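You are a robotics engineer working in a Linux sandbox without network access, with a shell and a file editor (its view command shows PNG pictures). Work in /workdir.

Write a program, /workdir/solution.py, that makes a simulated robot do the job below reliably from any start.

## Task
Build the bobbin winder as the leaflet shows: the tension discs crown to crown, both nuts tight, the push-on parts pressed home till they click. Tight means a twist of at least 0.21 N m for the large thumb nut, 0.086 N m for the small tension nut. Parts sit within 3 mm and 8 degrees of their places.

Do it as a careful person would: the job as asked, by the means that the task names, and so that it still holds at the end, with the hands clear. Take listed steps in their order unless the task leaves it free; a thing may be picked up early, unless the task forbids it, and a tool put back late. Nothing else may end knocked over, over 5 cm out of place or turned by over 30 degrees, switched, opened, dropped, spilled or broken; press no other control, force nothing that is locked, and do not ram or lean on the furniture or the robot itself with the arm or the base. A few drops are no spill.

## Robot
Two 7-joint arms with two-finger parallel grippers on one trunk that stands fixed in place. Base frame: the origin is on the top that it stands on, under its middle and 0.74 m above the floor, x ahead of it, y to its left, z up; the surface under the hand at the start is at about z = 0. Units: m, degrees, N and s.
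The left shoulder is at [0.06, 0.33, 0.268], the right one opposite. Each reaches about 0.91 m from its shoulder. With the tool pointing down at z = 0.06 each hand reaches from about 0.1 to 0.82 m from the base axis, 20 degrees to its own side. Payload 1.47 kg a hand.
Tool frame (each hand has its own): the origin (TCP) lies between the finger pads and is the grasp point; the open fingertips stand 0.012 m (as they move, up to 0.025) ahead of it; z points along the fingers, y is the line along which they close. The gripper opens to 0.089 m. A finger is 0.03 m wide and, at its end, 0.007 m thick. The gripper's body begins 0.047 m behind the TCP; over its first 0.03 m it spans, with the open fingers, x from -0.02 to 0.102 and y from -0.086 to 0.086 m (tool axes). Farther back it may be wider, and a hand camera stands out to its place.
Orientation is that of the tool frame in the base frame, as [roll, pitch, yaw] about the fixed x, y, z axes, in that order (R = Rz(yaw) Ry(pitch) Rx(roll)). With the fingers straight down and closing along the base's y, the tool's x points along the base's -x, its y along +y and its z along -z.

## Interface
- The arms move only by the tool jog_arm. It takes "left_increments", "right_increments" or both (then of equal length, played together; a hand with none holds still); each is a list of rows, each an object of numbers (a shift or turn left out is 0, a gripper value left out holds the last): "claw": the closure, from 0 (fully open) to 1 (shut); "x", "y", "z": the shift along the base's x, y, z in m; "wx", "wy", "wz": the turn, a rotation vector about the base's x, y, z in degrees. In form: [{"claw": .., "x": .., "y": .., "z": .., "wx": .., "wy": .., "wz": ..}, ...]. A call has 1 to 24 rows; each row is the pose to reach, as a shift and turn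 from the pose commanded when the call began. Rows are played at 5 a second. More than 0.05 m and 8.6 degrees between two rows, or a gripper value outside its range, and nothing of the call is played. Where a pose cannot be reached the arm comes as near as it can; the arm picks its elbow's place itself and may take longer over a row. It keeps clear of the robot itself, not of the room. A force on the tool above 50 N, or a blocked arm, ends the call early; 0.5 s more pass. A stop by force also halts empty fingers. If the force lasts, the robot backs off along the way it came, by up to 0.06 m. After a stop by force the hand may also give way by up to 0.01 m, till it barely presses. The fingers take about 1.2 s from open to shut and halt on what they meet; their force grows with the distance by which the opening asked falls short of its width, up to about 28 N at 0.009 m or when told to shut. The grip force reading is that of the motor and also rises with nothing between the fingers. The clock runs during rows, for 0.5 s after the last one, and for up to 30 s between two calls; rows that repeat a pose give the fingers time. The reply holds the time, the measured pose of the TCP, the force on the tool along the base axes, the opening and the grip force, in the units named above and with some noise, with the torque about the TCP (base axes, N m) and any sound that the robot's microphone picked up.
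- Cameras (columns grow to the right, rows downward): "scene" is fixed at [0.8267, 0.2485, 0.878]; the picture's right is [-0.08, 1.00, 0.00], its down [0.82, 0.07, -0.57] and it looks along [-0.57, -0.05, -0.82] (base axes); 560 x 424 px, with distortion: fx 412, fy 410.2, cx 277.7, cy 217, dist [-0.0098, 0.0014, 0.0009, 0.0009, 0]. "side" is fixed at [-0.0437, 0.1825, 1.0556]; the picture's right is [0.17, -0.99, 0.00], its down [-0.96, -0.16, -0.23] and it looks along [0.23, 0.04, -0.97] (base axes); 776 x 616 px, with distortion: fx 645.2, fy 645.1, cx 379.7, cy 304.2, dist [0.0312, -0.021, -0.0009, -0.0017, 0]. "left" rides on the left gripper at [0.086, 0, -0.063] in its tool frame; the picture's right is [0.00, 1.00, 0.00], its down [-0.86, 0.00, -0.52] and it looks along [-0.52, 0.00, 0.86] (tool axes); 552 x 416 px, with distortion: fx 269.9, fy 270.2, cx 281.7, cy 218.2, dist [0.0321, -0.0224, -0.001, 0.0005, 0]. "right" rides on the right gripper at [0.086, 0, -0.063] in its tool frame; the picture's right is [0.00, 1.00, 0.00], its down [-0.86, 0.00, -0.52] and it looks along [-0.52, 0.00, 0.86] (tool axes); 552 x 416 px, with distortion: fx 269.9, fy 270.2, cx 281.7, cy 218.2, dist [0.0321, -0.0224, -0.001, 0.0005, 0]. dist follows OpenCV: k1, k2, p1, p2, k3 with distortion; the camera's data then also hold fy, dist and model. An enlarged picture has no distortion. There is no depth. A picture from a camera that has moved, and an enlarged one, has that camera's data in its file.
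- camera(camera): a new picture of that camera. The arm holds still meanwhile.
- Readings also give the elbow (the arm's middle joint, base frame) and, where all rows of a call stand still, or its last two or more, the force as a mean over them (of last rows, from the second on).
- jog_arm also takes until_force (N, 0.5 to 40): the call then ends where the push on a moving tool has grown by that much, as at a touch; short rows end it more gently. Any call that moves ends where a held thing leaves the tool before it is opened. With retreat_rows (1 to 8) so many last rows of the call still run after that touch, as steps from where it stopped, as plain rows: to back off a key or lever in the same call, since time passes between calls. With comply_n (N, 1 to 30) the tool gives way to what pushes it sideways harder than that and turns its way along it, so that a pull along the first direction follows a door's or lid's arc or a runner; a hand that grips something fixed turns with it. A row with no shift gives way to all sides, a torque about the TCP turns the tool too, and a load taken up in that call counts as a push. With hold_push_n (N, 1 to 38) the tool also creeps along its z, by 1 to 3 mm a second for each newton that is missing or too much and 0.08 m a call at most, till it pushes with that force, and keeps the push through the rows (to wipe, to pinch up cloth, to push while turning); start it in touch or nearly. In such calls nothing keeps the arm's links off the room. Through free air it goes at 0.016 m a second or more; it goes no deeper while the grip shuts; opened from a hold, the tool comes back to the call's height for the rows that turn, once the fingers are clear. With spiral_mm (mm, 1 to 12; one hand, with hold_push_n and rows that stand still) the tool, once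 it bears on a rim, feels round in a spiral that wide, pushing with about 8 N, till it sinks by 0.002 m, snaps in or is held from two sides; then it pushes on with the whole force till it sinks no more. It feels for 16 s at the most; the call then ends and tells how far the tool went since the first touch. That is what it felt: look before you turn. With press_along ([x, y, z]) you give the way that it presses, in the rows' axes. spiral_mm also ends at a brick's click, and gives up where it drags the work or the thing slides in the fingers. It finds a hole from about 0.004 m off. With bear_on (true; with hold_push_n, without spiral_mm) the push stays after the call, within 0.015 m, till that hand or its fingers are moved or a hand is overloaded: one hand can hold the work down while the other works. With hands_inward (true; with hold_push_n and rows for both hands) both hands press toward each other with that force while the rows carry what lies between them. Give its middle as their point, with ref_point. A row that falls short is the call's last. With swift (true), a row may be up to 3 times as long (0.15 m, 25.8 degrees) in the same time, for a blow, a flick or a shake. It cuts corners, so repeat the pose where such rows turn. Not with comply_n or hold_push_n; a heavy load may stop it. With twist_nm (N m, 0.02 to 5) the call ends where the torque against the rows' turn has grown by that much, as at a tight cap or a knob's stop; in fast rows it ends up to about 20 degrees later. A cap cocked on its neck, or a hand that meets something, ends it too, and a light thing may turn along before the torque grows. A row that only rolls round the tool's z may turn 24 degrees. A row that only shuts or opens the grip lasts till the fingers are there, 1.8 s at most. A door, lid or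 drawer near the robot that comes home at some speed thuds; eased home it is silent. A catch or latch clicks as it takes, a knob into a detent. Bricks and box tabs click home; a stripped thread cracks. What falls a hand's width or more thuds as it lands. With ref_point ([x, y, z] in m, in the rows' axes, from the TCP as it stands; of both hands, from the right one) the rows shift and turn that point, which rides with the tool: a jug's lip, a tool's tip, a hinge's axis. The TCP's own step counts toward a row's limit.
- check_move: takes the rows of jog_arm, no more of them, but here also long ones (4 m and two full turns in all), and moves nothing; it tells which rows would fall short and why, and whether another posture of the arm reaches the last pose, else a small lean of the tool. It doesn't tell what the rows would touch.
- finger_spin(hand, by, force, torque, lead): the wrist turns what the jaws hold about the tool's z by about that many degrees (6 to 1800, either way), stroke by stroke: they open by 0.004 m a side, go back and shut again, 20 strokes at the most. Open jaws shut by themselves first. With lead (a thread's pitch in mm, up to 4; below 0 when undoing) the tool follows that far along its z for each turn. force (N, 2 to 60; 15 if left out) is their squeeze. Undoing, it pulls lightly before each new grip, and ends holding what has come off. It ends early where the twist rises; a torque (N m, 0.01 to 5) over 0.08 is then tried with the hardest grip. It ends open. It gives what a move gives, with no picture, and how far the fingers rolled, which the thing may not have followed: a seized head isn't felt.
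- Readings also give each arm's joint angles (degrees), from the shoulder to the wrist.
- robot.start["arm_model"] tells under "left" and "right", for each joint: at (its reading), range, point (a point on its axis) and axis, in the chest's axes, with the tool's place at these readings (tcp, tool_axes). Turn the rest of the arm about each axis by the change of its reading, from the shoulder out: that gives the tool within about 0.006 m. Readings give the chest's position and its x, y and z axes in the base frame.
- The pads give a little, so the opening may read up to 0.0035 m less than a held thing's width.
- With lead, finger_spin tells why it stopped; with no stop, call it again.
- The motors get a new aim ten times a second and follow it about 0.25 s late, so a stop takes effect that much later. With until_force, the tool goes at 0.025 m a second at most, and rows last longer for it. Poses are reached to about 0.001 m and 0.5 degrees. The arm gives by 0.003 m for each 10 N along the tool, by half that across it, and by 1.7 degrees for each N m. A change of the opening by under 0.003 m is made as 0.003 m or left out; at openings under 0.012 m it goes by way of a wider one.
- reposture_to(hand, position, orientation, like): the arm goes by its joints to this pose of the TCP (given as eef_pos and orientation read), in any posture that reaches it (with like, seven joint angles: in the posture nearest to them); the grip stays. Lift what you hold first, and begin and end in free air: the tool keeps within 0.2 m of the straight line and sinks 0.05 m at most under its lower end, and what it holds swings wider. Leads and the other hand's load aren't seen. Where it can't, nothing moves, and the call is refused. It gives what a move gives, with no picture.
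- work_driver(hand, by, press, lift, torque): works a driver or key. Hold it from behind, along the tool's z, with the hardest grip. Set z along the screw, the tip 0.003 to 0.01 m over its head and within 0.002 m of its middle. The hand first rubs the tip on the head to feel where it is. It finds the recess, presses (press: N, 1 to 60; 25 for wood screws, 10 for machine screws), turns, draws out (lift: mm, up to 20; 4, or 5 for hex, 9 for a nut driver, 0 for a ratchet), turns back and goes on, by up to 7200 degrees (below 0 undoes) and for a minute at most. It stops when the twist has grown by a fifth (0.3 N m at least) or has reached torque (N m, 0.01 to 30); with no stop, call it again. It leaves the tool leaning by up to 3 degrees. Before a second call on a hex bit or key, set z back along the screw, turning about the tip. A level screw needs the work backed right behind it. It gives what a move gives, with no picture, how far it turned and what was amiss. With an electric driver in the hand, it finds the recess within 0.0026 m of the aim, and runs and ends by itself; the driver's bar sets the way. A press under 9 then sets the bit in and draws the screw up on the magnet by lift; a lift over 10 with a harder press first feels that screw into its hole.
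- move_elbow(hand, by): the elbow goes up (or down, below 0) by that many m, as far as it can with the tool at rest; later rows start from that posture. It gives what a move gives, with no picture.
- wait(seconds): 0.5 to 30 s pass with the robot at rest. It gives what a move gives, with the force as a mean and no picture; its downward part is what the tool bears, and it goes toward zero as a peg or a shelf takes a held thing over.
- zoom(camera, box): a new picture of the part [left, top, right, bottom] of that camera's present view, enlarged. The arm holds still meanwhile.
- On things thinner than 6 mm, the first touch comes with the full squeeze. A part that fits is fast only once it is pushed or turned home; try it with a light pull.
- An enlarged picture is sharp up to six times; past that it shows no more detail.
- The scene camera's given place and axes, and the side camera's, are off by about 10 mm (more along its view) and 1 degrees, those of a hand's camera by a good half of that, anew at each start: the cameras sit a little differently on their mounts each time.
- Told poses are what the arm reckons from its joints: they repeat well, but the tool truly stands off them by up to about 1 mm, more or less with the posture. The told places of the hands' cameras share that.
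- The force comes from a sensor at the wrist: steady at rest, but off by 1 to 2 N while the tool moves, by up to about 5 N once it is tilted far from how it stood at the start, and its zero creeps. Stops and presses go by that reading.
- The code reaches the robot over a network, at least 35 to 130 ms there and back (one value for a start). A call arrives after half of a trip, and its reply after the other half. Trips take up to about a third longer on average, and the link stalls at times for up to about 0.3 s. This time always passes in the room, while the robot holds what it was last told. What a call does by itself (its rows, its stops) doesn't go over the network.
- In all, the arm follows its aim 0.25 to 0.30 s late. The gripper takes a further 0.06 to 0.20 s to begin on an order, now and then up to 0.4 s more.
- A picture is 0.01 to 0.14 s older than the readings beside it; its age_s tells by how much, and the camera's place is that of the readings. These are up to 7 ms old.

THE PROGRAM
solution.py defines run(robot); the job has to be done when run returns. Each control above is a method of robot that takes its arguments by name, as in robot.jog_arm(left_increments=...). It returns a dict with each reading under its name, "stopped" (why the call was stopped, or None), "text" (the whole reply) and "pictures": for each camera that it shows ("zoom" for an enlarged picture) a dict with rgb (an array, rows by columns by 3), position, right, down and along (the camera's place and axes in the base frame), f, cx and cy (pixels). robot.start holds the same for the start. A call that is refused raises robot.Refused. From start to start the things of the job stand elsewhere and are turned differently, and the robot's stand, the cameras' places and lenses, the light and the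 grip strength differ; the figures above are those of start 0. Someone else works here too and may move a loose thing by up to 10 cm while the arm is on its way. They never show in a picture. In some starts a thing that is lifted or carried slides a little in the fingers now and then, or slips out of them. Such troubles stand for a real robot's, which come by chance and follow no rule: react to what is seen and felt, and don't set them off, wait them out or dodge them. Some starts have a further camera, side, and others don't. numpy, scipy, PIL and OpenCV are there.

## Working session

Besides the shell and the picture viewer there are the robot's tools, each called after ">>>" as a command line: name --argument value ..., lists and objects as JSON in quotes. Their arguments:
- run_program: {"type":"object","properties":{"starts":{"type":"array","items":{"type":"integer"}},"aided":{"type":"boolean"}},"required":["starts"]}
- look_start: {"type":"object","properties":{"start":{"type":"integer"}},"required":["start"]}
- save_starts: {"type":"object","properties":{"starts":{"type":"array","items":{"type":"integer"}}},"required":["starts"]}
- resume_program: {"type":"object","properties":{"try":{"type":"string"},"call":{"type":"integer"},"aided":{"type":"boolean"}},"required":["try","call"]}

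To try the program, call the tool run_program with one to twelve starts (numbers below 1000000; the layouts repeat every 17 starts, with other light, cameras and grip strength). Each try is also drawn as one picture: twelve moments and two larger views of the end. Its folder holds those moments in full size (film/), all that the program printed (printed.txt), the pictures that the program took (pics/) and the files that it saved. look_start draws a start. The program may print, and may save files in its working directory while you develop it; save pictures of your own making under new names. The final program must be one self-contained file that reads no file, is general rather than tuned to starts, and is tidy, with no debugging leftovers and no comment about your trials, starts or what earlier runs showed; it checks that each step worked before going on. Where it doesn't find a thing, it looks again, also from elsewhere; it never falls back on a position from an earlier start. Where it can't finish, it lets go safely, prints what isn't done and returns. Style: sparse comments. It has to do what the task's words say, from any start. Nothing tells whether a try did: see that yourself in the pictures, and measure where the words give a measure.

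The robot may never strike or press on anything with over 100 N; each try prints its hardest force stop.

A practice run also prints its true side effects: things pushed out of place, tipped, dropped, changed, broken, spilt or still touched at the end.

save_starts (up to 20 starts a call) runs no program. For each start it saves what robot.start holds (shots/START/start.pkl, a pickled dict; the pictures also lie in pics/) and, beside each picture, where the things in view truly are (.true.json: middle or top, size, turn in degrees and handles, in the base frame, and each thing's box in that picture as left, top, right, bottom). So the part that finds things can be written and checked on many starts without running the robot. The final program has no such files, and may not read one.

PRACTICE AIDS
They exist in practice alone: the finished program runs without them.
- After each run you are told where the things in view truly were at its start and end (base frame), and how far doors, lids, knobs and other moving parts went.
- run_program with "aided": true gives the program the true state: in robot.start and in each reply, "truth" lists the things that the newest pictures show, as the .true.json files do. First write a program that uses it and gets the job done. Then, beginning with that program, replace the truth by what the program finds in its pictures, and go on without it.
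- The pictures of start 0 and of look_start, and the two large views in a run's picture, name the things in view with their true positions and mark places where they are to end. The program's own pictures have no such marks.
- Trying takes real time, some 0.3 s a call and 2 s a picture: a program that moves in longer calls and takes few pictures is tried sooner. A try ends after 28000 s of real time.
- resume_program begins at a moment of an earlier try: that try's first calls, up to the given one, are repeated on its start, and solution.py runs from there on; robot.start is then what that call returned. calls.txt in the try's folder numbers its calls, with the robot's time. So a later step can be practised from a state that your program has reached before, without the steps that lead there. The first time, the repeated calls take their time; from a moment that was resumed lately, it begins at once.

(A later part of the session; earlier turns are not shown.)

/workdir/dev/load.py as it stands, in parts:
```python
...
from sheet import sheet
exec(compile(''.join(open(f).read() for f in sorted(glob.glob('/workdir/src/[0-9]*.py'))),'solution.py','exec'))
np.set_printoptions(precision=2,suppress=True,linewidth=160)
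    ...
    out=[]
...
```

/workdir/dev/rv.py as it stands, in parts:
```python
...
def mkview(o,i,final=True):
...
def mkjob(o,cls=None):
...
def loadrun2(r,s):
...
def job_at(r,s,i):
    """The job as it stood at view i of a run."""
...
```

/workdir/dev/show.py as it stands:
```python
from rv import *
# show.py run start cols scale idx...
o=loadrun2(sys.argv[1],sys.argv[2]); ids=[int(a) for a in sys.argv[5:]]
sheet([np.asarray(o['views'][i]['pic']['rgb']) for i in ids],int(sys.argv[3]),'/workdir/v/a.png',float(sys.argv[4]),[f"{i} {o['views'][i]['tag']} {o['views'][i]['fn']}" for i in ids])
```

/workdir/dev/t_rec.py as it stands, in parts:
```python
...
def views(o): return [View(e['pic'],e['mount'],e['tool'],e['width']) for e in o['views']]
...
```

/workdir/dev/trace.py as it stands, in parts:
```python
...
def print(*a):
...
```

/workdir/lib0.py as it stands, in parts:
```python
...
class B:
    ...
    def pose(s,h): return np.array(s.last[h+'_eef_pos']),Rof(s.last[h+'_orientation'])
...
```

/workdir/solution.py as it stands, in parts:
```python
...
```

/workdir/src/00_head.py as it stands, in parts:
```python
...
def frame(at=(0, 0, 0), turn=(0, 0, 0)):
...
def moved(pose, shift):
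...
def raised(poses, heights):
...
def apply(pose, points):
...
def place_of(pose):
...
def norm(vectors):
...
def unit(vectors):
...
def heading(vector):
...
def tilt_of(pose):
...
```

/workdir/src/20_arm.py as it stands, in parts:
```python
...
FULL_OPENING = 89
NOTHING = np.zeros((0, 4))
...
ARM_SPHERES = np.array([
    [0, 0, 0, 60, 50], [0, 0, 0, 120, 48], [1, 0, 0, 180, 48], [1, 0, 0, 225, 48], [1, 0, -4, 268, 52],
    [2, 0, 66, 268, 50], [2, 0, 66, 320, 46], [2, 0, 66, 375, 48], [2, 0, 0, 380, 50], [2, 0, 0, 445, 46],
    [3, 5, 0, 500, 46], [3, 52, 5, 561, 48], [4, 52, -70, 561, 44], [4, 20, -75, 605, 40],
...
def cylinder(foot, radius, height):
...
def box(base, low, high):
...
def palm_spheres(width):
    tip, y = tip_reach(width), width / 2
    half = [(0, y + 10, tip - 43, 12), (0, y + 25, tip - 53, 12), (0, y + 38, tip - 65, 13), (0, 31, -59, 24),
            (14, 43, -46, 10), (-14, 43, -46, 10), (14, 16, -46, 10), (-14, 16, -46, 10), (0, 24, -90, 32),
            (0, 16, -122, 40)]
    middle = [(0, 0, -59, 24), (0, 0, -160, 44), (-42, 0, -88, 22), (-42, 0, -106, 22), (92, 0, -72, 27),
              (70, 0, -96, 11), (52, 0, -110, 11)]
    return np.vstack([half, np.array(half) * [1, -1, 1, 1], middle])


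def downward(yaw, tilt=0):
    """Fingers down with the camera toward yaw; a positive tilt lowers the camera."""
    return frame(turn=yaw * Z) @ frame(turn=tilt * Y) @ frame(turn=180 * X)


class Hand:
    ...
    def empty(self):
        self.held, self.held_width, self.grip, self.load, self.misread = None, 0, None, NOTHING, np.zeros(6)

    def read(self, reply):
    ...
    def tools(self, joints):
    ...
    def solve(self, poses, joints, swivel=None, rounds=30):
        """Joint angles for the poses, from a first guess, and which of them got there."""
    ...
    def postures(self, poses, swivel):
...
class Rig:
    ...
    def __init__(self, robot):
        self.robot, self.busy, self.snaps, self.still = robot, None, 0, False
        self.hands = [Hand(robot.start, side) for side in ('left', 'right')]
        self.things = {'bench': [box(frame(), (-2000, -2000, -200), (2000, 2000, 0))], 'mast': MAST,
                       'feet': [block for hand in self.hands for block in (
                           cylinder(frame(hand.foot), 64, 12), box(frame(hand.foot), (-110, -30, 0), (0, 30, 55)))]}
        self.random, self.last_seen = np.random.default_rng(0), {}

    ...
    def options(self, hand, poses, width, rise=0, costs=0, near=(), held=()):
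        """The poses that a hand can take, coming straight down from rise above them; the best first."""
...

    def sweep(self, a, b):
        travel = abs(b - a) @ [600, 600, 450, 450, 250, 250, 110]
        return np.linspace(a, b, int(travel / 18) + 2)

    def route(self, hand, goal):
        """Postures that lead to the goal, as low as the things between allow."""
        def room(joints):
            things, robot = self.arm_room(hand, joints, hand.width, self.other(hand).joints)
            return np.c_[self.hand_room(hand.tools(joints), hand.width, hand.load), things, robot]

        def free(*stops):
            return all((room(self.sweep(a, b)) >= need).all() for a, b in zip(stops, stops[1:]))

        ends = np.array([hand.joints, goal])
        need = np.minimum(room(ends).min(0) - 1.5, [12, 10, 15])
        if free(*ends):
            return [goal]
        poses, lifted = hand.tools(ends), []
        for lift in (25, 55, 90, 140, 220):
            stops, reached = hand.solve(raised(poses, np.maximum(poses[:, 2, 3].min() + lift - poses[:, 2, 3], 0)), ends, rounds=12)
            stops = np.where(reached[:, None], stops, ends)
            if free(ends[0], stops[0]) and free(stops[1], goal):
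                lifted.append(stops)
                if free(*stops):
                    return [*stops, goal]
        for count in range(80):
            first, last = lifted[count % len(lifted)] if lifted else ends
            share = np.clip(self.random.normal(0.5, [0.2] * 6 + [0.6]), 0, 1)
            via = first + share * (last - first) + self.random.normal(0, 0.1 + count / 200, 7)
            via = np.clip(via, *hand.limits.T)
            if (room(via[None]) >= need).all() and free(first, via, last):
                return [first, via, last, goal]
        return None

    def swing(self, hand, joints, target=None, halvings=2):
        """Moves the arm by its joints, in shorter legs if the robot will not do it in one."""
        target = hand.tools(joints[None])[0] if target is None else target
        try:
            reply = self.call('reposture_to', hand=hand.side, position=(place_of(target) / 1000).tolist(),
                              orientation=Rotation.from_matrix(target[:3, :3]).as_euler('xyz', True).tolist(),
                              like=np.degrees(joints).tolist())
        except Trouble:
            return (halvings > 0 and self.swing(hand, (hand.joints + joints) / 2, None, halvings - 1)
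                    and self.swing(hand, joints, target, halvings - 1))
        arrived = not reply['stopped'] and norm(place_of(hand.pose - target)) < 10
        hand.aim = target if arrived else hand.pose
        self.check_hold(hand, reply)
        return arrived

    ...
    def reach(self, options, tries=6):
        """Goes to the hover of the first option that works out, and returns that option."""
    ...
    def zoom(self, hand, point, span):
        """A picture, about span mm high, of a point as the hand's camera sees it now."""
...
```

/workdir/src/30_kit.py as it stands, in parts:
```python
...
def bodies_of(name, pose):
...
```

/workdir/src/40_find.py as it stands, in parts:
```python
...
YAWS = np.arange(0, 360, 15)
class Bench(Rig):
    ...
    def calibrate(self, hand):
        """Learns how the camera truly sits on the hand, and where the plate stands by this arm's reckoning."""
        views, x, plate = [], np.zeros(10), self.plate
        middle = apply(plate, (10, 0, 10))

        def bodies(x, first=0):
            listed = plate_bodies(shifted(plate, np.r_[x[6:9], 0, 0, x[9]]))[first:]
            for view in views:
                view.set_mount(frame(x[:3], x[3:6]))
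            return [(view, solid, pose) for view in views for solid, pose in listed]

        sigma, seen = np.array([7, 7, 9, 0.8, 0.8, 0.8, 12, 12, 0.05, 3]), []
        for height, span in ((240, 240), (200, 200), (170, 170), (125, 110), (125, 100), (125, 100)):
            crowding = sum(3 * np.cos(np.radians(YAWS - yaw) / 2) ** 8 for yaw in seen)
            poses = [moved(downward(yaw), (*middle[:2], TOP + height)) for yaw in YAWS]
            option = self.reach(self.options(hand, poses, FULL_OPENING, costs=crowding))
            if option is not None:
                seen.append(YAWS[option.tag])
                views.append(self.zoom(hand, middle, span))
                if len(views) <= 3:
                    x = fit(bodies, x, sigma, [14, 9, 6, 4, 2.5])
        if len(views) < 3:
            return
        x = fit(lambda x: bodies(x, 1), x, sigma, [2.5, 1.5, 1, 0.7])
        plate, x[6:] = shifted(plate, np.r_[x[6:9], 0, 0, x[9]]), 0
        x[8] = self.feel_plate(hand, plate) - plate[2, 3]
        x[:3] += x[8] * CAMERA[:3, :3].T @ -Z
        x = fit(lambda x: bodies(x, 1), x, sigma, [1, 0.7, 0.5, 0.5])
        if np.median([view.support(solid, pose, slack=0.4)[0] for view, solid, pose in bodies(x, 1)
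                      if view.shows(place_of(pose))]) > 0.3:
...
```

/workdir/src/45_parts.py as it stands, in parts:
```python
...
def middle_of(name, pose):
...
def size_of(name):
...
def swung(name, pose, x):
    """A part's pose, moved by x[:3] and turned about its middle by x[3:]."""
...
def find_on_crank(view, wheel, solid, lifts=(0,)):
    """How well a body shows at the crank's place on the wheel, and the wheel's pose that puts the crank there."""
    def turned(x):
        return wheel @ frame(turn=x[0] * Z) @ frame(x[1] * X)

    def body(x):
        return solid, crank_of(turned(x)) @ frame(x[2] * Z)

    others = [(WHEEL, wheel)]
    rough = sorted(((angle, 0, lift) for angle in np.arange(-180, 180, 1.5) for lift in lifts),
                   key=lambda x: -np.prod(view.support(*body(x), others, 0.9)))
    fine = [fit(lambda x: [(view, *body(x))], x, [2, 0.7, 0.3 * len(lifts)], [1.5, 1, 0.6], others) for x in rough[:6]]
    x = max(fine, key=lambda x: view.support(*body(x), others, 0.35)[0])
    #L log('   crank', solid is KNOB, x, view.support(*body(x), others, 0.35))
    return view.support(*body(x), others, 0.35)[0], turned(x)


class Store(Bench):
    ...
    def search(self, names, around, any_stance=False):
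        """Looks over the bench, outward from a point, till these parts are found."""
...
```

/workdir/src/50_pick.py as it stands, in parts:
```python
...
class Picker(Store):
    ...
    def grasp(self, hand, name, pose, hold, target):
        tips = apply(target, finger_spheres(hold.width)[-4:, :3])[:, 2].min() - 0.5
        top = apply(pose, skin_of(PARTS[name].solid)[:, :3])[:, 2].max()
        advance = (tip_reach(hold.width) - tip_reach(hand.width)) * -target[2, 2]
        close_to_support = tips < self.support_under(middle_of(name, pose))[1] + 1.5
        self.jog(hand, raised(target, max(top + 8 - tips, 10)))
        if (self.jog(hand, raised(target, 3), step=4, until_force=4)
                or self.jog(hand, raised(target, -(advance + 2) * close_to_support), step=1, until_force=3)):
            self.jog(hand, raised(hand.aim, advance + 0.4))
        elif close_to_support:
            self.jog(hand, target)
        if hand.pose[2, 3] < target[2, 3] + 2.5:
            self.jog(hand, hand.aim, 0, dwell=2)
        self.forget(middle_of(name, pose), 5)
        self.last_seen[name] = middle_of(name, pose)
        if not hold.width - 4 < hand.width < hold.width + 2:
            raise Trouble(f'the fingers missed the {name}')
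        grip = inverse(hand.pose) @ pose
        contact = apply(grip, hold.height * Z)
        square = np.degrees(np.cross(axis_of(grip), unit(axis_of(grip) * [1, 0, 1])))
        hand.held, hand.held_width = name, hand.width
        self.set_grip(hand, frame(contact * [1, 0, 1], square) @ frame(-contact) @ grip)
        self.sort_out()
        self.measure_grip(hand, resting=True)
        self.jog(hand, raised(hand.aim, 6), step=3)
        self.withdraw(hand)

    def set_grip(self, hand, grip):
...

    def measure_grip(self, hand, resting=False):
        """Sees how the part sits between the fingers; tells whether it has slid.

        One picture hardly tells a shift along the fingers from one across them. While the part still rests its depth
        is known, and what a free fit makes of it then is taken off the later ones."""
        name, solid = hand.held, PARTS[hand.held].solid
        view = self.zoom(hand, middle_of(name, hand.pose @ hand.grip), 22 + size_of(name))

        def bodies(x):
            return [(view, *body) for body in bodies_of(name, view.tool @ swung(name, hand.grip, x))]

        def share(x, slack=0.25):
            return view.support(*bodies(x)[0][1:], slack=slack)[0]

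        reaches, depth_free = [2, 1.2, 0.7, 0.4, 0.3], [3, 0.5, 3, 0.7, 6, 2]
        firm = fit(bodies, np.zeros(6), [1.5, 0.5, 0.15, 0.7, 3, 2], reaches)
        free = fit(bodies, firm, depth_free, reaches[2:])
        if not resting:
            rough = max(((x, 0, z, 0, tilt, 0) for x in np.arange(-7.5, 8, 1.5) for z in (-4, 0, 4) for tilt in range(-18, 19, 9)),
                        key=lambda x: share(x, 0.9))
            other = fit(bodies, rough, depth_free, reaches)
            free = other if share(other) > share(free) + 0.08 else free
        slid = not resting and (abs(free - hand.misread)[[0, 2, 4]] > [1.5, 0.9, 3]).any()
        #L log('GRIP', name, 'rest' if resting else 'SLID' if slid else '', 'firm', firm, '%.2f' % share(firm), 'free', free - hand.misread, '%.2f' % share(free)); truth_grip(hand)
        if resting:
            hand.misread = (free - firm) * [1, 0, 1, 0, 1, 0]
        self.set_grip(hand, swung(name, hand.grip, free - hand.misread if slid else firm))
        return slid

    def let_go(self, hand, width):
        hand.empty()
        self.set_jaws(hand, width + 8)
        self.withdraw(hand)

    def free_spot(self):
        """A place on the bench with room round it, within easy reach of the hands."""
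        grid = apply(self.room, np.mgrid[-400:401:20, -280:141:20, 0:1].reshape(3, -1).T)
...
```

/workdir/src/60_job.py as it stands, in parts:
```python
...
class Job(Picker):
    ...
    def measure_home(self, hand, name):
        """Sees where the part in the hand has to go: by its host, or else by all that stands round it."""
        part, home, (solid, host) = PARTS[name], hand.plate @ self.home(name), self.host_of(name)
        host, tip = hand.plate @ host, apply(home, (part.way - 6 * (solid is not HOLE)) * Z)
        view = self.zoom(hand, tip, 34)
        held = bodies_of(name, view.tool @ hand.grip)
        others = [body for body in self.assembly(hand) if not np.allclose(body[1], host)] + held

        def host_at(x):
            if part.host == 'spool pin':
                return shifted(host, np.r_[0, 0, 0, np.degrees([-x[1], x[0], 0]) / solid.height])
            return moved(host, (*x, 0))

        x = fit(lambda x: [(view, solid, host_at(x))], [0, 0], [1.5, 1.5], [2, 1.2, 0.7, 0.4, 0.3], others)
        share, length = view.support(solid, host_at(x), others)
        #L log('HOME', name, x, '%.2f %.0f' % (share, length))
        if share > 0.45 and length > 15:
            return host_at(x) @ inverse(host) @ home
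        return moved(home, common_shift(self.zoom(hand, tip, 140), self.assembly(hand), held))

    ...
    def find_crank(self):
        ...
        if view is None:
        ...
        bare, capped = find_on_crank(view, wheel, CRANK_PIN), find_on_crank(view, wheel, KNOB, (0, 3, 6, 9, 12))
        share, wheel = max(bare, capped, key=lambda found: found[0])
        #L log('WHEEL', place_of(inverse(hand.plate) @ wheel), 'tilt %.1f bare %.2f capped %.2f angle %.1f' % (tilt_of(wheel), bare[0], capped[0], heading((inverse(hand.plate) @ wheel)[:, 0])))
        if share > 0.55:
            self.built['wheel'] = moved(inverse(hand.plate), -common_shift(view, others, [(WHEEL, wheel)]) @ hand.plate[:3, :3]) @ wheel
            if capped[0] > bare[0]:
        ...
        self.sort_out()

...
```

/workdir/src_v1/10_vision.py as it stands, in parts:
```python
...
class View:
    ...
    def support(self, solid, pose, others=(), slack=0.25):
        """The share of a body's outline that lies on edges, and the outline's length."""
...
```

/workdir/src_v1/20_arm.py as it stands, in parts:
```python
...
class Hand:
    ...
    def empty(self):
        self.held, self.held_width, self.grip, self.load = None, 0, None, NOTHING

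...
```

```bash
cd /workdir; python3 - <<'E'
p='/workdir/src/50_pick.py'; s=open(p).read()
old=s[s.index("    def measure_grip("):s.index("    def let_go(")]
new='''    def measure_grip(self, hand, resting=False):
        """Sees how the part sits between the fingers; tells whether it has slid.

        One picture hardly tells a shift along the fingers from one across them. But while the part still rests its
        height is known, and later it is far likelier to slide down than aside."""
        name = hand.held
        view = self.zoom(hand, middle_of(name, hand.pose @ hand.grip), 22 + size_of(name))
        down = unit(-view.tool[2, :3] * [1, 0, 1])
        axes = np.array([np.cross(Y, down), Y, down])

        def grip_at(x):
            return swung(name, hand.grip, np.r_[x[:3] @ axes, x[3:]])

        def bodies(x):
            return [(view, *body) for body in bodies_of(name, view.tool @ grip_at(x))]

        def share(x, slack=0.25):
            return view.support(*bodies(x)[0][1:], slack=slack)[0]

        def fitted(asides, drops, tilts, sigma):
            starts = np.array([(aside, 0, drop, 0, tilt, 0) for aside in asides for drop in drops for tilt in tilts], float)
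            rough = max(starts, key=lambda x: share(x, 0.6) - 0.015 * norm(x * [1, 0, 1, 0, 0.3, 0]))
            return fit(bodies, rough, sigma, [2, 1.2, 0.7, 0.4, 0.3])

        if resting:
            x = fitted([0], [0], [0], [1.5, 0.5, 0.15, 0.4, 0.5, 2])
        else:
            x = fitted([0], range(-4, 9), [0], [0.12, 0.3, 2, 0.3, 0.4, 2])
            free = fitted(np.arange(-7.5, 8, 1.5), (-4, -2, 0, 2, 4), range(-20, 21, 5), [2, 0.5, 2, 0.7, 4, 2])
            #L log('   likely', x, '%.2f' % share(x), 'free', free, '%.2f' % share(free))
            x = free if share(free) > share(x) + 0.24 else x
        self.set_grip(hand, grip_at(x))
        #L log('GRIP', name, 'rest' if resting else '', x, '%.2f' % share(0 * x)); truth_grip(hand)
        return (abs(x[[0, 2, 4]]) > [1.5, 1.5, 3]).any()

'''
s=s.replace(old,new); open(p,'w').write(s)
p='/workdir/src/20_arm.py'; s=open(p).read()
s=s.replace("self.held, self.held_width, self.grip, self.load, self.misread = None, 0, None, NOTHING, np.zeros(6)","self.held, self.held_width, self.grip, self.load = None, 0, None, NOTHING")
open(p,'w').write(s)
E
cd dev; cat > t_grip.py <<'E'
from rv import *
src=''.join(open(f).read() for f in sorted(glob.glob('/workdir/src/[0-9]*.py'))).replace('#L ','')
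LOG=[]
def log(*a): LOG.append(' '.join(map(str,a)))
def truth_grip(h): pass
exec(compile(src,'s','exec'))
import itertools
for r,s in eval(sys.argv[1]):
    o=loadrun2(r,s); j=mkjob(o,Job); prev=None
    for i,e in enumerate(o['views']):
        if e['fn']!='measure_grip': continue
        v=mkview(o,i); h=j.hands[e['side']=='right']; j.zoom=lambda *a:v
        rest=o['views'][i-1]['fn']=='inspect'
        h.held=e['held']; h.pose=v.tool
        if rest: h.grip=e['grip']
        LOG.clear(); j.measure_grip(h,rest); P=v.tool@h.grip; m=apply(P,PARTS[h.held].solid.height/2*Z)
        T=[t for t in e['truth'] if norm(1000*np.array(t['centre'])-m)<12]
        tr=' '.join(f"err {1000*np.array(t['centre'])-m} tilt {t['tilt']} est {tilt_of(P):.1f}" for t in T[:1])
        print(r,s,i,' '.join(LOG[::-1]),tr)
E
(python3 t_grip.py "[(18,0),(18,2),(18,4),(18,6)]" > /tmp/g1.txt & python3 t_grip.py "[(18,1),(18,3),(18,5),(18,7)]" > /tmp/g2.txt; wait); cat /tmp/g1.txt /tmp/g2.txt | sed 's/  */ /g' > /tmp/g.txt; python3 - <<'E'
import re,numpy as np
for l in open('/tmp/g.txt'):
    x=np.array(re.search(r'\[(.*?)\]',l)[1].split(),float)
    m=re.search(r'tilt (\d+) est ([\d.]+)',l); te=min(abs(float(m[1])-float(m[2])),abs(180-float(m[1])-float(m[2]))) if m else 0
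    if abs(x[0])>(1 if 'rest' in l else .5) or abs(x[2])>1 or abs(x[4])>1.5 or te>2: print(l.strip()[:230])
E
wc -l /tmp/g.txt
```

```text
18 0 92 GRIP wheel [ 0.13 -0.01 1.66 0.04 0.19 -1.52] 0.85 likely [ 0.13 -0.01 1.66 0.04 0.19 -1.52] 0.85 free [ 0.18 -0.01 1.62 0.04 0.21 -1.52] 0.87 err [ 0.68 -0.16 0.68] tilt 0 est 0.2
18 0 132 GRIP spring [ 0.09 -0.12 1.19 -0. -0.01 -0.07] 0.76 likely [ 0.09 -0.12 1.19 -0. -0.01 -0.07] 0.76 free [ 0.09 -0.03 2.65 0.08 3.11 0.88] 0.80 err [-0.32 -0.01 -0.25] tilt 179 est 0.7
18 0 165 GRIP spool pin [-0. -0.08 1.48 0.03 0.01 -0.29] 0.57 likely [-0. -0.08 1.48 0.03 0.01 -0.29] 0.57 free [ 2.19 -0.24 -0.05 -0.27 -0.53 0.46] 0.71 err [-0.11 -0.02 -0.04] tilt 3 est 3.1
18 2 71 GRIP bobbin [-0.04 -0.12 -0.32 0.01 0.22 -0. ] 0.62 likely [-0.04 -0.12 -0.32 0.01 0.22 -0. ] 0.62 free [-1.52 0.03 1.16 0.05 -3.43 0.01] 0.80 err [ 1.19 -0.57 -0.68] tilt 4 est 0.7
18 2 111 GRIP spring [-3.22 -0.1 1.64 0.39 -0.1 -0.67] 0.86 likely [-0.01 -0.15 -0.04 0.02 0.11 -0.22] 0.60 free [-3.22 -0.1 1.64 0.39 -0.1 -0.67] 0.86 err [ 1.93 -1.26 2.07] tilt 1 est 0.8
18 4 108 GRIP wheel [ 0.53 -0.49 -0.91 0.27 -0.4 -0.33] 0.72 likely [ 0.53 -0.49 -0.91 0.27 -0.4 -0.33] 0.72 free [ 0.97 -0.62 -1.35 0.38 -0.18 -0.39] 0.84 err [-0.14 -0.73 0.86] tilt 0 est 0.4
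18 4 114 GRIP wheel [ 2.59 -0.06 -0.08 0.1 0.42 -0.12] 0.83 likely [ 0.22 0.09 1.92 -0.2 -0.03 -0.55] 0.51 free [ 2.59 -0.06 -0.08 0.1 0.42 -0.12] 0.83 err [-0.63 0.01 0.61] tilt 1 est 0.7
18 4 121 GRIP wheel [ 2.41 0.14 0.49 -1.08 3.46 0.04] 0.86 likely [ 0.08 0.29 2.26 -0.35 0.18 -0.65] 0.46 free [ 2.41 0.14 0.49 -1.08 3.46 0.04] 0.86 err [-1.13 -0.18 0.11] tilt 4 est 4.5
18 4 124 GRIP wheel [-0.48 -0.09 -0.67 0.65 -2.74 0.1 ] 0.83 likely [-0.08 -0.08 0.08 0.34 -0.77 -0.06] 0.55 free [-0.48 -0.09 -0.67 0.65 -2.74 0.1 ] 0.83 err [-0.65 -0.18 0.33] tilt 1 est 0.5
18 4 127 GRIP wheel [-1.38 0.02 0.3 -0.03 1.69 -0.29] 0.85 likely [-0.12 -0.27 0.34 -0.43 -0.54 0.72] 0.44 free [-1.38 0.02 0.3 -0.03 1.69 -0.29] 0.85 err [-0.75 -0.08 0.24] tilt 2 est 2.2
18 4 130 GRIP wheel [ 3.64 0.05 1.64 -0.24 11.51 0.15] 0.82 likely [0.02 0.06 0.78 0.02 0.23 0.2 ] 0.32 free [ 3.64 0.05 1.64 -0.24 11.51 0.15] 0.82 err [-0.6 0.11 0.23] tilt 11 est 11.6
18 1 70 GRIP spindle rest [-0.07 -0. 0.02 0. 0.08 0.09] 0.61 err [-0.02 0.23 -0.36] tilt 98 est 100.1
18 1 185 GRIP guide post [ 7.71 -0. 4.87 -0. 20.01 -0.01] 0.80 likely [-0. -0. 0.12 0. -0.08 0.16] 0.53 free [ 7.71 -0. 4.87 -0. 20.01 -0.01] 0.80 err [7.91 0.32 3.1 ] tilt 1 est 20.5
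18 3 99 GRIP knob rest [ 1.19 0.06 -0.01 0.01 -0.41 0.31] 0.62 err [-0.87 -0.39 -0.1 ] tilt 86 est 86.6
18 5 80 GRIP wheel [-0.06 -0.02 1.22 -0.04 -0.09 3.27] 0.86 likely [-0.06 -0.02 1.22 -0.04 -0.09 3.27] 0.86 free [-0.09 -0.03 1.24 -0.05 -0.1 2.3 ] 0.86 err [ 0.22 -0.05 1.58] tilt 0 est 0.1
217 /tmp/g.txt
```

```bash
cd /workdir; python3 - <<'E'
p='/workdir/src/50_pick.py'; s=open(p).read()
s=s.replace('''        def share(x, slack=0.25):
            return view.support(*bodies(x)[0][1:], slack=slack)[0]

        def fitted(asides''','''        def share(x, slack=0.25):
            found, length = view.support(*bodies(x)[0][1:], slack=slack)
            return found * min(1, length / (whole + 1e-6))

        def fitted(asides''')
s=s.replace('''        if resting:
            x = fitted([0], [0], [0]''','''        whole = view.support(*bodies(np.zeros(6))[0][1:])[1]
        if resting:
            x = fitted([0], [0], [0]''')
s=s.replace("share(free) > share(x) + 0.24","share(free) > share(x) + 0.3")
open(p,'w').write(s)
E
cd dev; (python3 t_grip.py "[(18,0),(18,2),(18,4),(18,6),(17,2)]" > /tmp/g1.txt & python3 t_grip.py "[(18,1),(18,3),(18,5),(18,7),(17,3)]" > /tmp/g2.txt; wait); cat /tmp/g1.txt /tmp/g2.txt | sed 's/  */ /g' > /tmp/g.txt; python3 - <<'E'
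import re,numpy as np
for l in open('/tmp/g.txt'):
    x=np.array(re.search(r'\[(.*?)\]',l)[1].split(),float)
    m=re.search(r'tilt (\d+) est ([\d.]+)',l); te=min(abs(float(m[1])-float(m[2])),abs(180-float(m[1])-float(m[2]))) if m else 0
    g=re.search(r'likely \[.*?\] ([\d.]+) free \[.*?\] ([\d.]+)',l)
    if ' 4 1' not in l[:8] and (abs(x[0])>(1 if 'rest' in l else .5) or abs(x[2])>1 or abs(x[4])>1.5 or te>2 or g and float(g[2])-float(g[1])>.17): print(re.sub(r'\[.*?\] [\d.]+ likely','likely',l.strip())[:230])
E
python3 show.py 18 1 3 0.7 184 185 186
```

```text
18 0 92 GRIP wheel likely [ 0.13 -0.01 1.66 0.04 0.19 -1.52] 0.85 free [ 0.18 -0.01 1.62 0.04 0.21 -1.52] 0.86 err [ 0.68 -0.16 0.68] tilt 0 est 0.2
18 0 132 GRIP spring likely [ 0.09 -0.12 1.19 -0. -0.01 -0.07] 0.76 free [ 0.09 -0.03 2.65 0.08 3.11 0.88] 0.80 err [-0.32 -0.01 -0.25] tilt 179 est 0.7
18 0 165 GRIP spool pin likely [-0. -0.08 1.48 0.03 0.01 -0.29] 0.57 free [ 2.19 -0.24 -0.05 -0.27 -0.53 0.46] 0.71 err [-0.11 -0.02 -0.04] tilt 3 est 3.1
18 2 56 GRIP bush likely [-0.03 0.03 0.11 -0.08 0.19 -0. ] 0.60 free [-1.1 -0.02 0.92 0.03 -0.16 -0. ] 0.79 err [ 1.16 -0.36 -0.01] tilt 1 est 1.2
18 2 71 GRIP bobbin likely [-0.04 -0.12 -0.32 0.01 0.22 -0. ] 0.62 free [-1.52 0.03 1.16 0.05 -3.43 0.01] 0.80 err [ 1.19 -0.57 -0.68] tilt 4 est 0.7
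18 2 111 GRIP spring likely [-0.01 -0.15 -0.04 0.02 0.11 -0.22] 0.60 free [-3.22 -0.1 1.64 0.39 -0.1 -0.67] 0.86 err [-0.34 1. 0.39] tilt 1 est 0.5
18 2 112 GRIP spring likely [-0.01 -0.07 0.01 0.01 0.08 -0.11] 0.58 free [-3.2 0.03 1.67 0.27 -0.47 -0.48] 0.84 err [-1.09 0.39 -0.1 ] tilt 1 est 0.8
17 2 77 GRIP bush likely [-0.02 -0.25 0.09 -0.21 0.19 -0.01] 0.62 free [-1.57 -0.4 1.21 0. -0.48 -0. ] 0.81 err [-0.47 0.92 -0.27] tilt 1 est 0.9
17 2 78 GRIP bush likely [-0.02 -0.04 0.05 -0.09 0.15 -0.01] 0.62 free [-1.51 -0.15 1.09 0.21 -0.67 -0. ] 0.81 err [-0.18 0.48 -0.02] tilt 1 est 1.0
17 2 106 GRIP bobbin likely [-0.01 -0.19 1.05 -0.04 0.26 -0.4 ] 0.82 free [-1.68 -0.42 3.05 -0.15 -0.24 -0.26] 0.76 err [ 0.82 -1.1 1.47] tilt 2 est 1.0
17 2 125 GRIP washer rest [-1.54 0.06 -0.01 -0.03 0.04 0.01] 0.39 err [ 0.72 -4.71 5.12] tilt 0 est 0.7
17 2 126 GRIP washer likely [ 0.02 -0.32 -1.36 0. -0.03 -0.01] 0.58 free [ 3.84 -0.16 -4.49 0.03 -0.45 0.01] 0.86 err [ 4.79 -0.77 4.62] tilt 4 est 3.0
17 2 127 GRIP washer likely [ 0.01 -0.03 -0.01 0.01 -0.02 -0. ] 0.57 free [ 4.29 0.16 -3.25 0.06 0.01 0. ] 0.84 err [ 4.65 -0.25 4.17] tilt 1 est 0.4
18 1 70 GRIP spindle rest [-0.07 -0. 0.02 0. 0.08 0.09] 0.61 err [-0.02 0.23 -0.36] tilt 98 est 100.1
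18 1 175 GRIP spring likely [-0.01 -0.04 -0.03 0.01 -0.04 0.01] 0.60 free [-4.19 0.29 2.43 0.08 5.8 -0.03] 0.81 err [-0.06 0.58 -0.03] tilt 9 est 9.2
18 3 99 GRIP knob rest [ 1.19 0.06 -0.01 0.01 -0.41 0.31] 0.62 err [-0.87 -0.39 -0.1 ] tilt 86 est 86.6
18 5 80 GRIP wheel likely [-0.06 -0.02 1.22 -0.04 -0.09 3.27] 0.86 free [-0.09 -0.03 1.24 -0.05 -0.1 2.3 ] 0.86 err [ 0.22 -0.05 1.58] tilt 0 est 0.1
17 3 68 GRIP spindle likely [-0.02 0. 2.3 -0.01 -0.05 -0. ] 0.73 free [-0.11 -0.01 2.39 0. -0.01 0. ] 0.72 err [-0.1 -0.31 0.65] tilt 0 est 0.2
17 3 129 GRIP knob rest [-0.29 -0.04 -0.02 0.21 0.13 -0. ] 0.58 err [-0.3 -0.54 1.01] tilt 3 est 0.2
17 3 130 GRIP knob likely [-0.01 -0.01 -0.06 0.05 -0.14 -0.01] 0.74 free [-0.05 -0.01 0.02 0.05 -0.39 0.01] 0.75 err [ 0.53 -1.01 1.45] tilt 3 est 0.5
17 3 156 GRIP knob rest [ 0.85 -0.21 -0.02 0.17 0.33 -0. ] 0.58 err [-0.55 -1.34 0.02] tilt 3 est 0.4
17 3 178 GRIP knob rest [-0.76 -0.17 -0.05 0.26 0.13 -0. ] 0.55 err [ 0.28 -0.68 0.99] tilt 3 est 0.2
```

```bash
cd /workdir
python3 - <<'E'
def sub(p,a,b,cnt=1):
    s=open(p).read(); assert s.count(a)>=1,(p,a); open(p,'w').write(s.replace(a,b))
def between(p,a,b,new):
    s=open(p).read(); i=s.index(a); k=s.index(b,i); open(p,'w').write(s[:i]+new+s[k:])
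A='/workdir/src/20_arm.py'; F='/workdir/src/40_find.py'; P='/workdir/src/50_pick.py'; J='/workdir/src/60_job.py'; S='/workdir/src/45_parts.py'
sub(A,'''    [0, 0, 0, 60, 50], [0, 0, 0, 120, 48], [1, 0, 0, 180, 48], [1, 0, 0, 225, 48], [1, 0, -4, 268, 52],
    [2, 0, 66, 268, 50], [2, 0, 66, 320, 46], [2, 0, 66, 375, 48],''','''    [0, 15, 0, 62, 64], [0, 0, 0, 120, 50], [1, 0, 0, 180, 50], [1, 0, 0, 225, 50], [1, 0, -4, 268, 54],
    [2, 0, 76, 268, 50], [2, 0, 80, 320, 46], [2, 0, 76, 378, 48],''')
sub(A,'''(70, 0, -96, 11), (52, 0, -110, 11)]''','''(70, 0, -96, 11), (52, 0, -110, 11), (0, -48, -152, 14)]''')
sub(A,'''cylinder(frame(hand.foot), 64, 12), box(frame(hand.foot), (-110, -30, 0), (0, 30, 55)))]}''','''cylinder(frame(hand.foot), 64, 12), cylinder(frame(hand.foot + (15, 0, 20)), 64, 80),
                           box(frame(hand.foot), (-110, -30, 0), (0, 30, 55)))]}''')
between(A,"        poses, lifted = hand.tools(ends), []","    def swing(",'''        poses, trees = hand.tools(ends), [[ends[:1]], [ends[1:]]]
        for lift in (25, 55, 90, 140, 220):
            heights = np.maximum(poses[:, 2, 3].min() + lift - poses[:, 2, 3], 0)
            stops, reached = hand.solve(raised(poses, heights), ends, rounds=12)
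            good = [reached[k] and free(ends[k], stops[k]) for k in (0, 1)]
            for k in np.flatnonzero(good):
                trees[k].append(np.array([ends[k], stops[k]]))
            first, last = trees[0][-1], trees[1][-1]
            if any(good) and free(first[-1], last[-1]):
                return [*first[1:], *last[::-1]]
        for count in range(400):
            first, last = (tree[self.random.integers(len(tree))][-1] for tree in trees)
            share = np.clip(self.random.normal(0.5, [0.3] * 6 + [0.6]), 0, 1)
            via = first + share * (last - first) + self.random.normal(0, min(0.1 + count / 200, 0.5), 7)
            via = np.clip(via, *hand.limits.T)
            if free(via, via):
                first, last = (next((path for path in sorted((np.vstack([path, via]) for path in tree), key=length_of)[:5]
                                     if free(*path[-2:])), None) for tree in trees)
                if first is not None and last is not None:
                    return [*first[1:], *last[-2::-1]]
                for tree, path in zip(trees, (first, last)):
                    tree += [] if path is None else [path]
        return None

''')
between(A,"    def sweep(self, a, b):","    def route(","")
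sub(A,'''def downward(yaw, tilt=0):''','''def length_of(postures):
    """About how far the hand travels through these postures."""
    return (abs(np.diff(postures, axis=0)) @ [600, 600, 450, 450, 250, 250, 110]).sum()


def downward(yaw, tilt=0):''')
sub(A,'''        def free(*stops):
            return all((room(self.sweep(a, b)) >= need).all() for a, b in zip(stops, stops[1:]))
''','''        def free(a, b):
            sweep = np.linspace(a, b, int(length_of([a, b]) / 18) + 2)
            return all((room(part) >= need).all() for part in (sweep[::4], sweep))
''')
between(F,"        for height, span in ((240, 240)","        if len(views) < 3:",'''        for height, along in ((240, 0), (200, -40), (170, 40), (125, -65), (125, 65), (125, 0)):
            crowding = sum((3 * np.cos(np.radians(YAWS - yaw) / 2) ** 8 for yaw in seen), 0 * YAWS)
            poses = [moved(downward(yaw), apply(plate, (share * along, 0, height))) for share in (1, 0.5, 0) for yaw in YAWS]
            option = self.reach(self.options(hand, poses, FULL_OPENING, costs=np.add.outer([0, 2, 4], crowding).ravel()))
            if option is not None:
                seen.append(heading(option.pose[:, 0]))
                views.append(self.zoom(hand, place_of(option.pose) - (height - 10) * Z, height))
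                if len(views) <= 3:
                    x = fit(bodies, x, sigma, [14, 9, 6, 4, 2.5])
''')
sub(F,"        middle = apply(plate, (10, 0, 10))\n","")
between(J,"        x = fit(lambda x: [(view, solid, host_at(x))], [0, 0]","        share, length = view.support(solid, host_at(x), others)",'''        def merit(x, slack=0.25):
            return view.support(solid, host_at(x), others, slack)[0] - 0.03 * norm(x)

        starts = sorted(np.mgrid[-3:3.1, -3:3.1].reshape(2, -1).T, key=lambda x: -merit(x, 0.7))
        x = max((fit(lambda x: [(view, solid, host_at(x))], start, [1.5, 1.5], [1.2, 0.7, 0.4, 0.3], others)
                 for start in starts[:4]), key=merit)
''')
# crank evidence
sub(S,'''    return view.support(*body(x), others, 0.35)[0], turned(x)''','''    share, length = view.support(*body(x), others, 0.35)
    return (share - 0.35) * length, turned(x)''')
sub(S,'"""How well a body shows at the crank\'s place on the wheel, and the wheel\'s pose that puts the crank there."""','"""How clearly a body shows at the crank\'s place on the wheel, and the wheel\'s pose that puts the crank there."""')
sub(J,"share, wheel = max(bare, capped, key=lambda found: found[0])","score, wheel = max(bare, capped, key=lambda found: found[0])")
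sub(J,"        if share > 0.55:\n            self.built['wheel']","        if score > 10:\n            self.built['wheel']")
E
grep -n "free_spot\|rests(\|bench_goal\|set_down" src/*.py
```

```text
src/50_pick.py:199:    def free_spot(self):
src/50_pick.py:206:    def rests(self, name):
src/50_pick.py:208:        solid, spot = PARTS[name].solid, self.free_spot()
src/50_pick.py:216:    def bench_goal(self, poses):
src/50_pick.py:219:    def set_down(self, hand, goals):
src/50_pick.py:235:        for poses in self.rests(name):
src/50_pick.py:238:            hand = self.pick(name, self.bench_goal(poses)) if poses else None
src/50_pick.py:241:                return self.set_down(hand, [self.bench_goal(each) for each in (poses, *self.rests(name))])
src/60_job.py:81:        self.set_down(hand, map(self.bench_goal, self.rests(name)))
src/60_job.py:304:                self.set_down(hand, map(self.bench_goal, self.rests(hand.held)))
```

```bash
cd /workdir; cat build.sh; wc -l src/*
```

```text
#!/bin/bash
# build.sh [extra dev files...]; with extras the #L lines become code, without they are stripped (final build)
cd /workdir
if [ $# -gt 0 ]; then cat src/[0-9]*.py "$@" | sed 's/#L //' > solution.py; else cat src/[0-9]*.py | grep -v '#L ' > solution.py; fi
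python3 -m py_compile solution.py && wc -l solution.py; rm -rf __pycache__
    81 src/00_head.py
   321 src/10_vision.py
   438 src/20_arm.py
   126 src/30_kit.py
   178 src/40_find.py
   279 src/45_parts.py
   258 src/50_pick.py
   325 src/60_job.py
  2006 total
```

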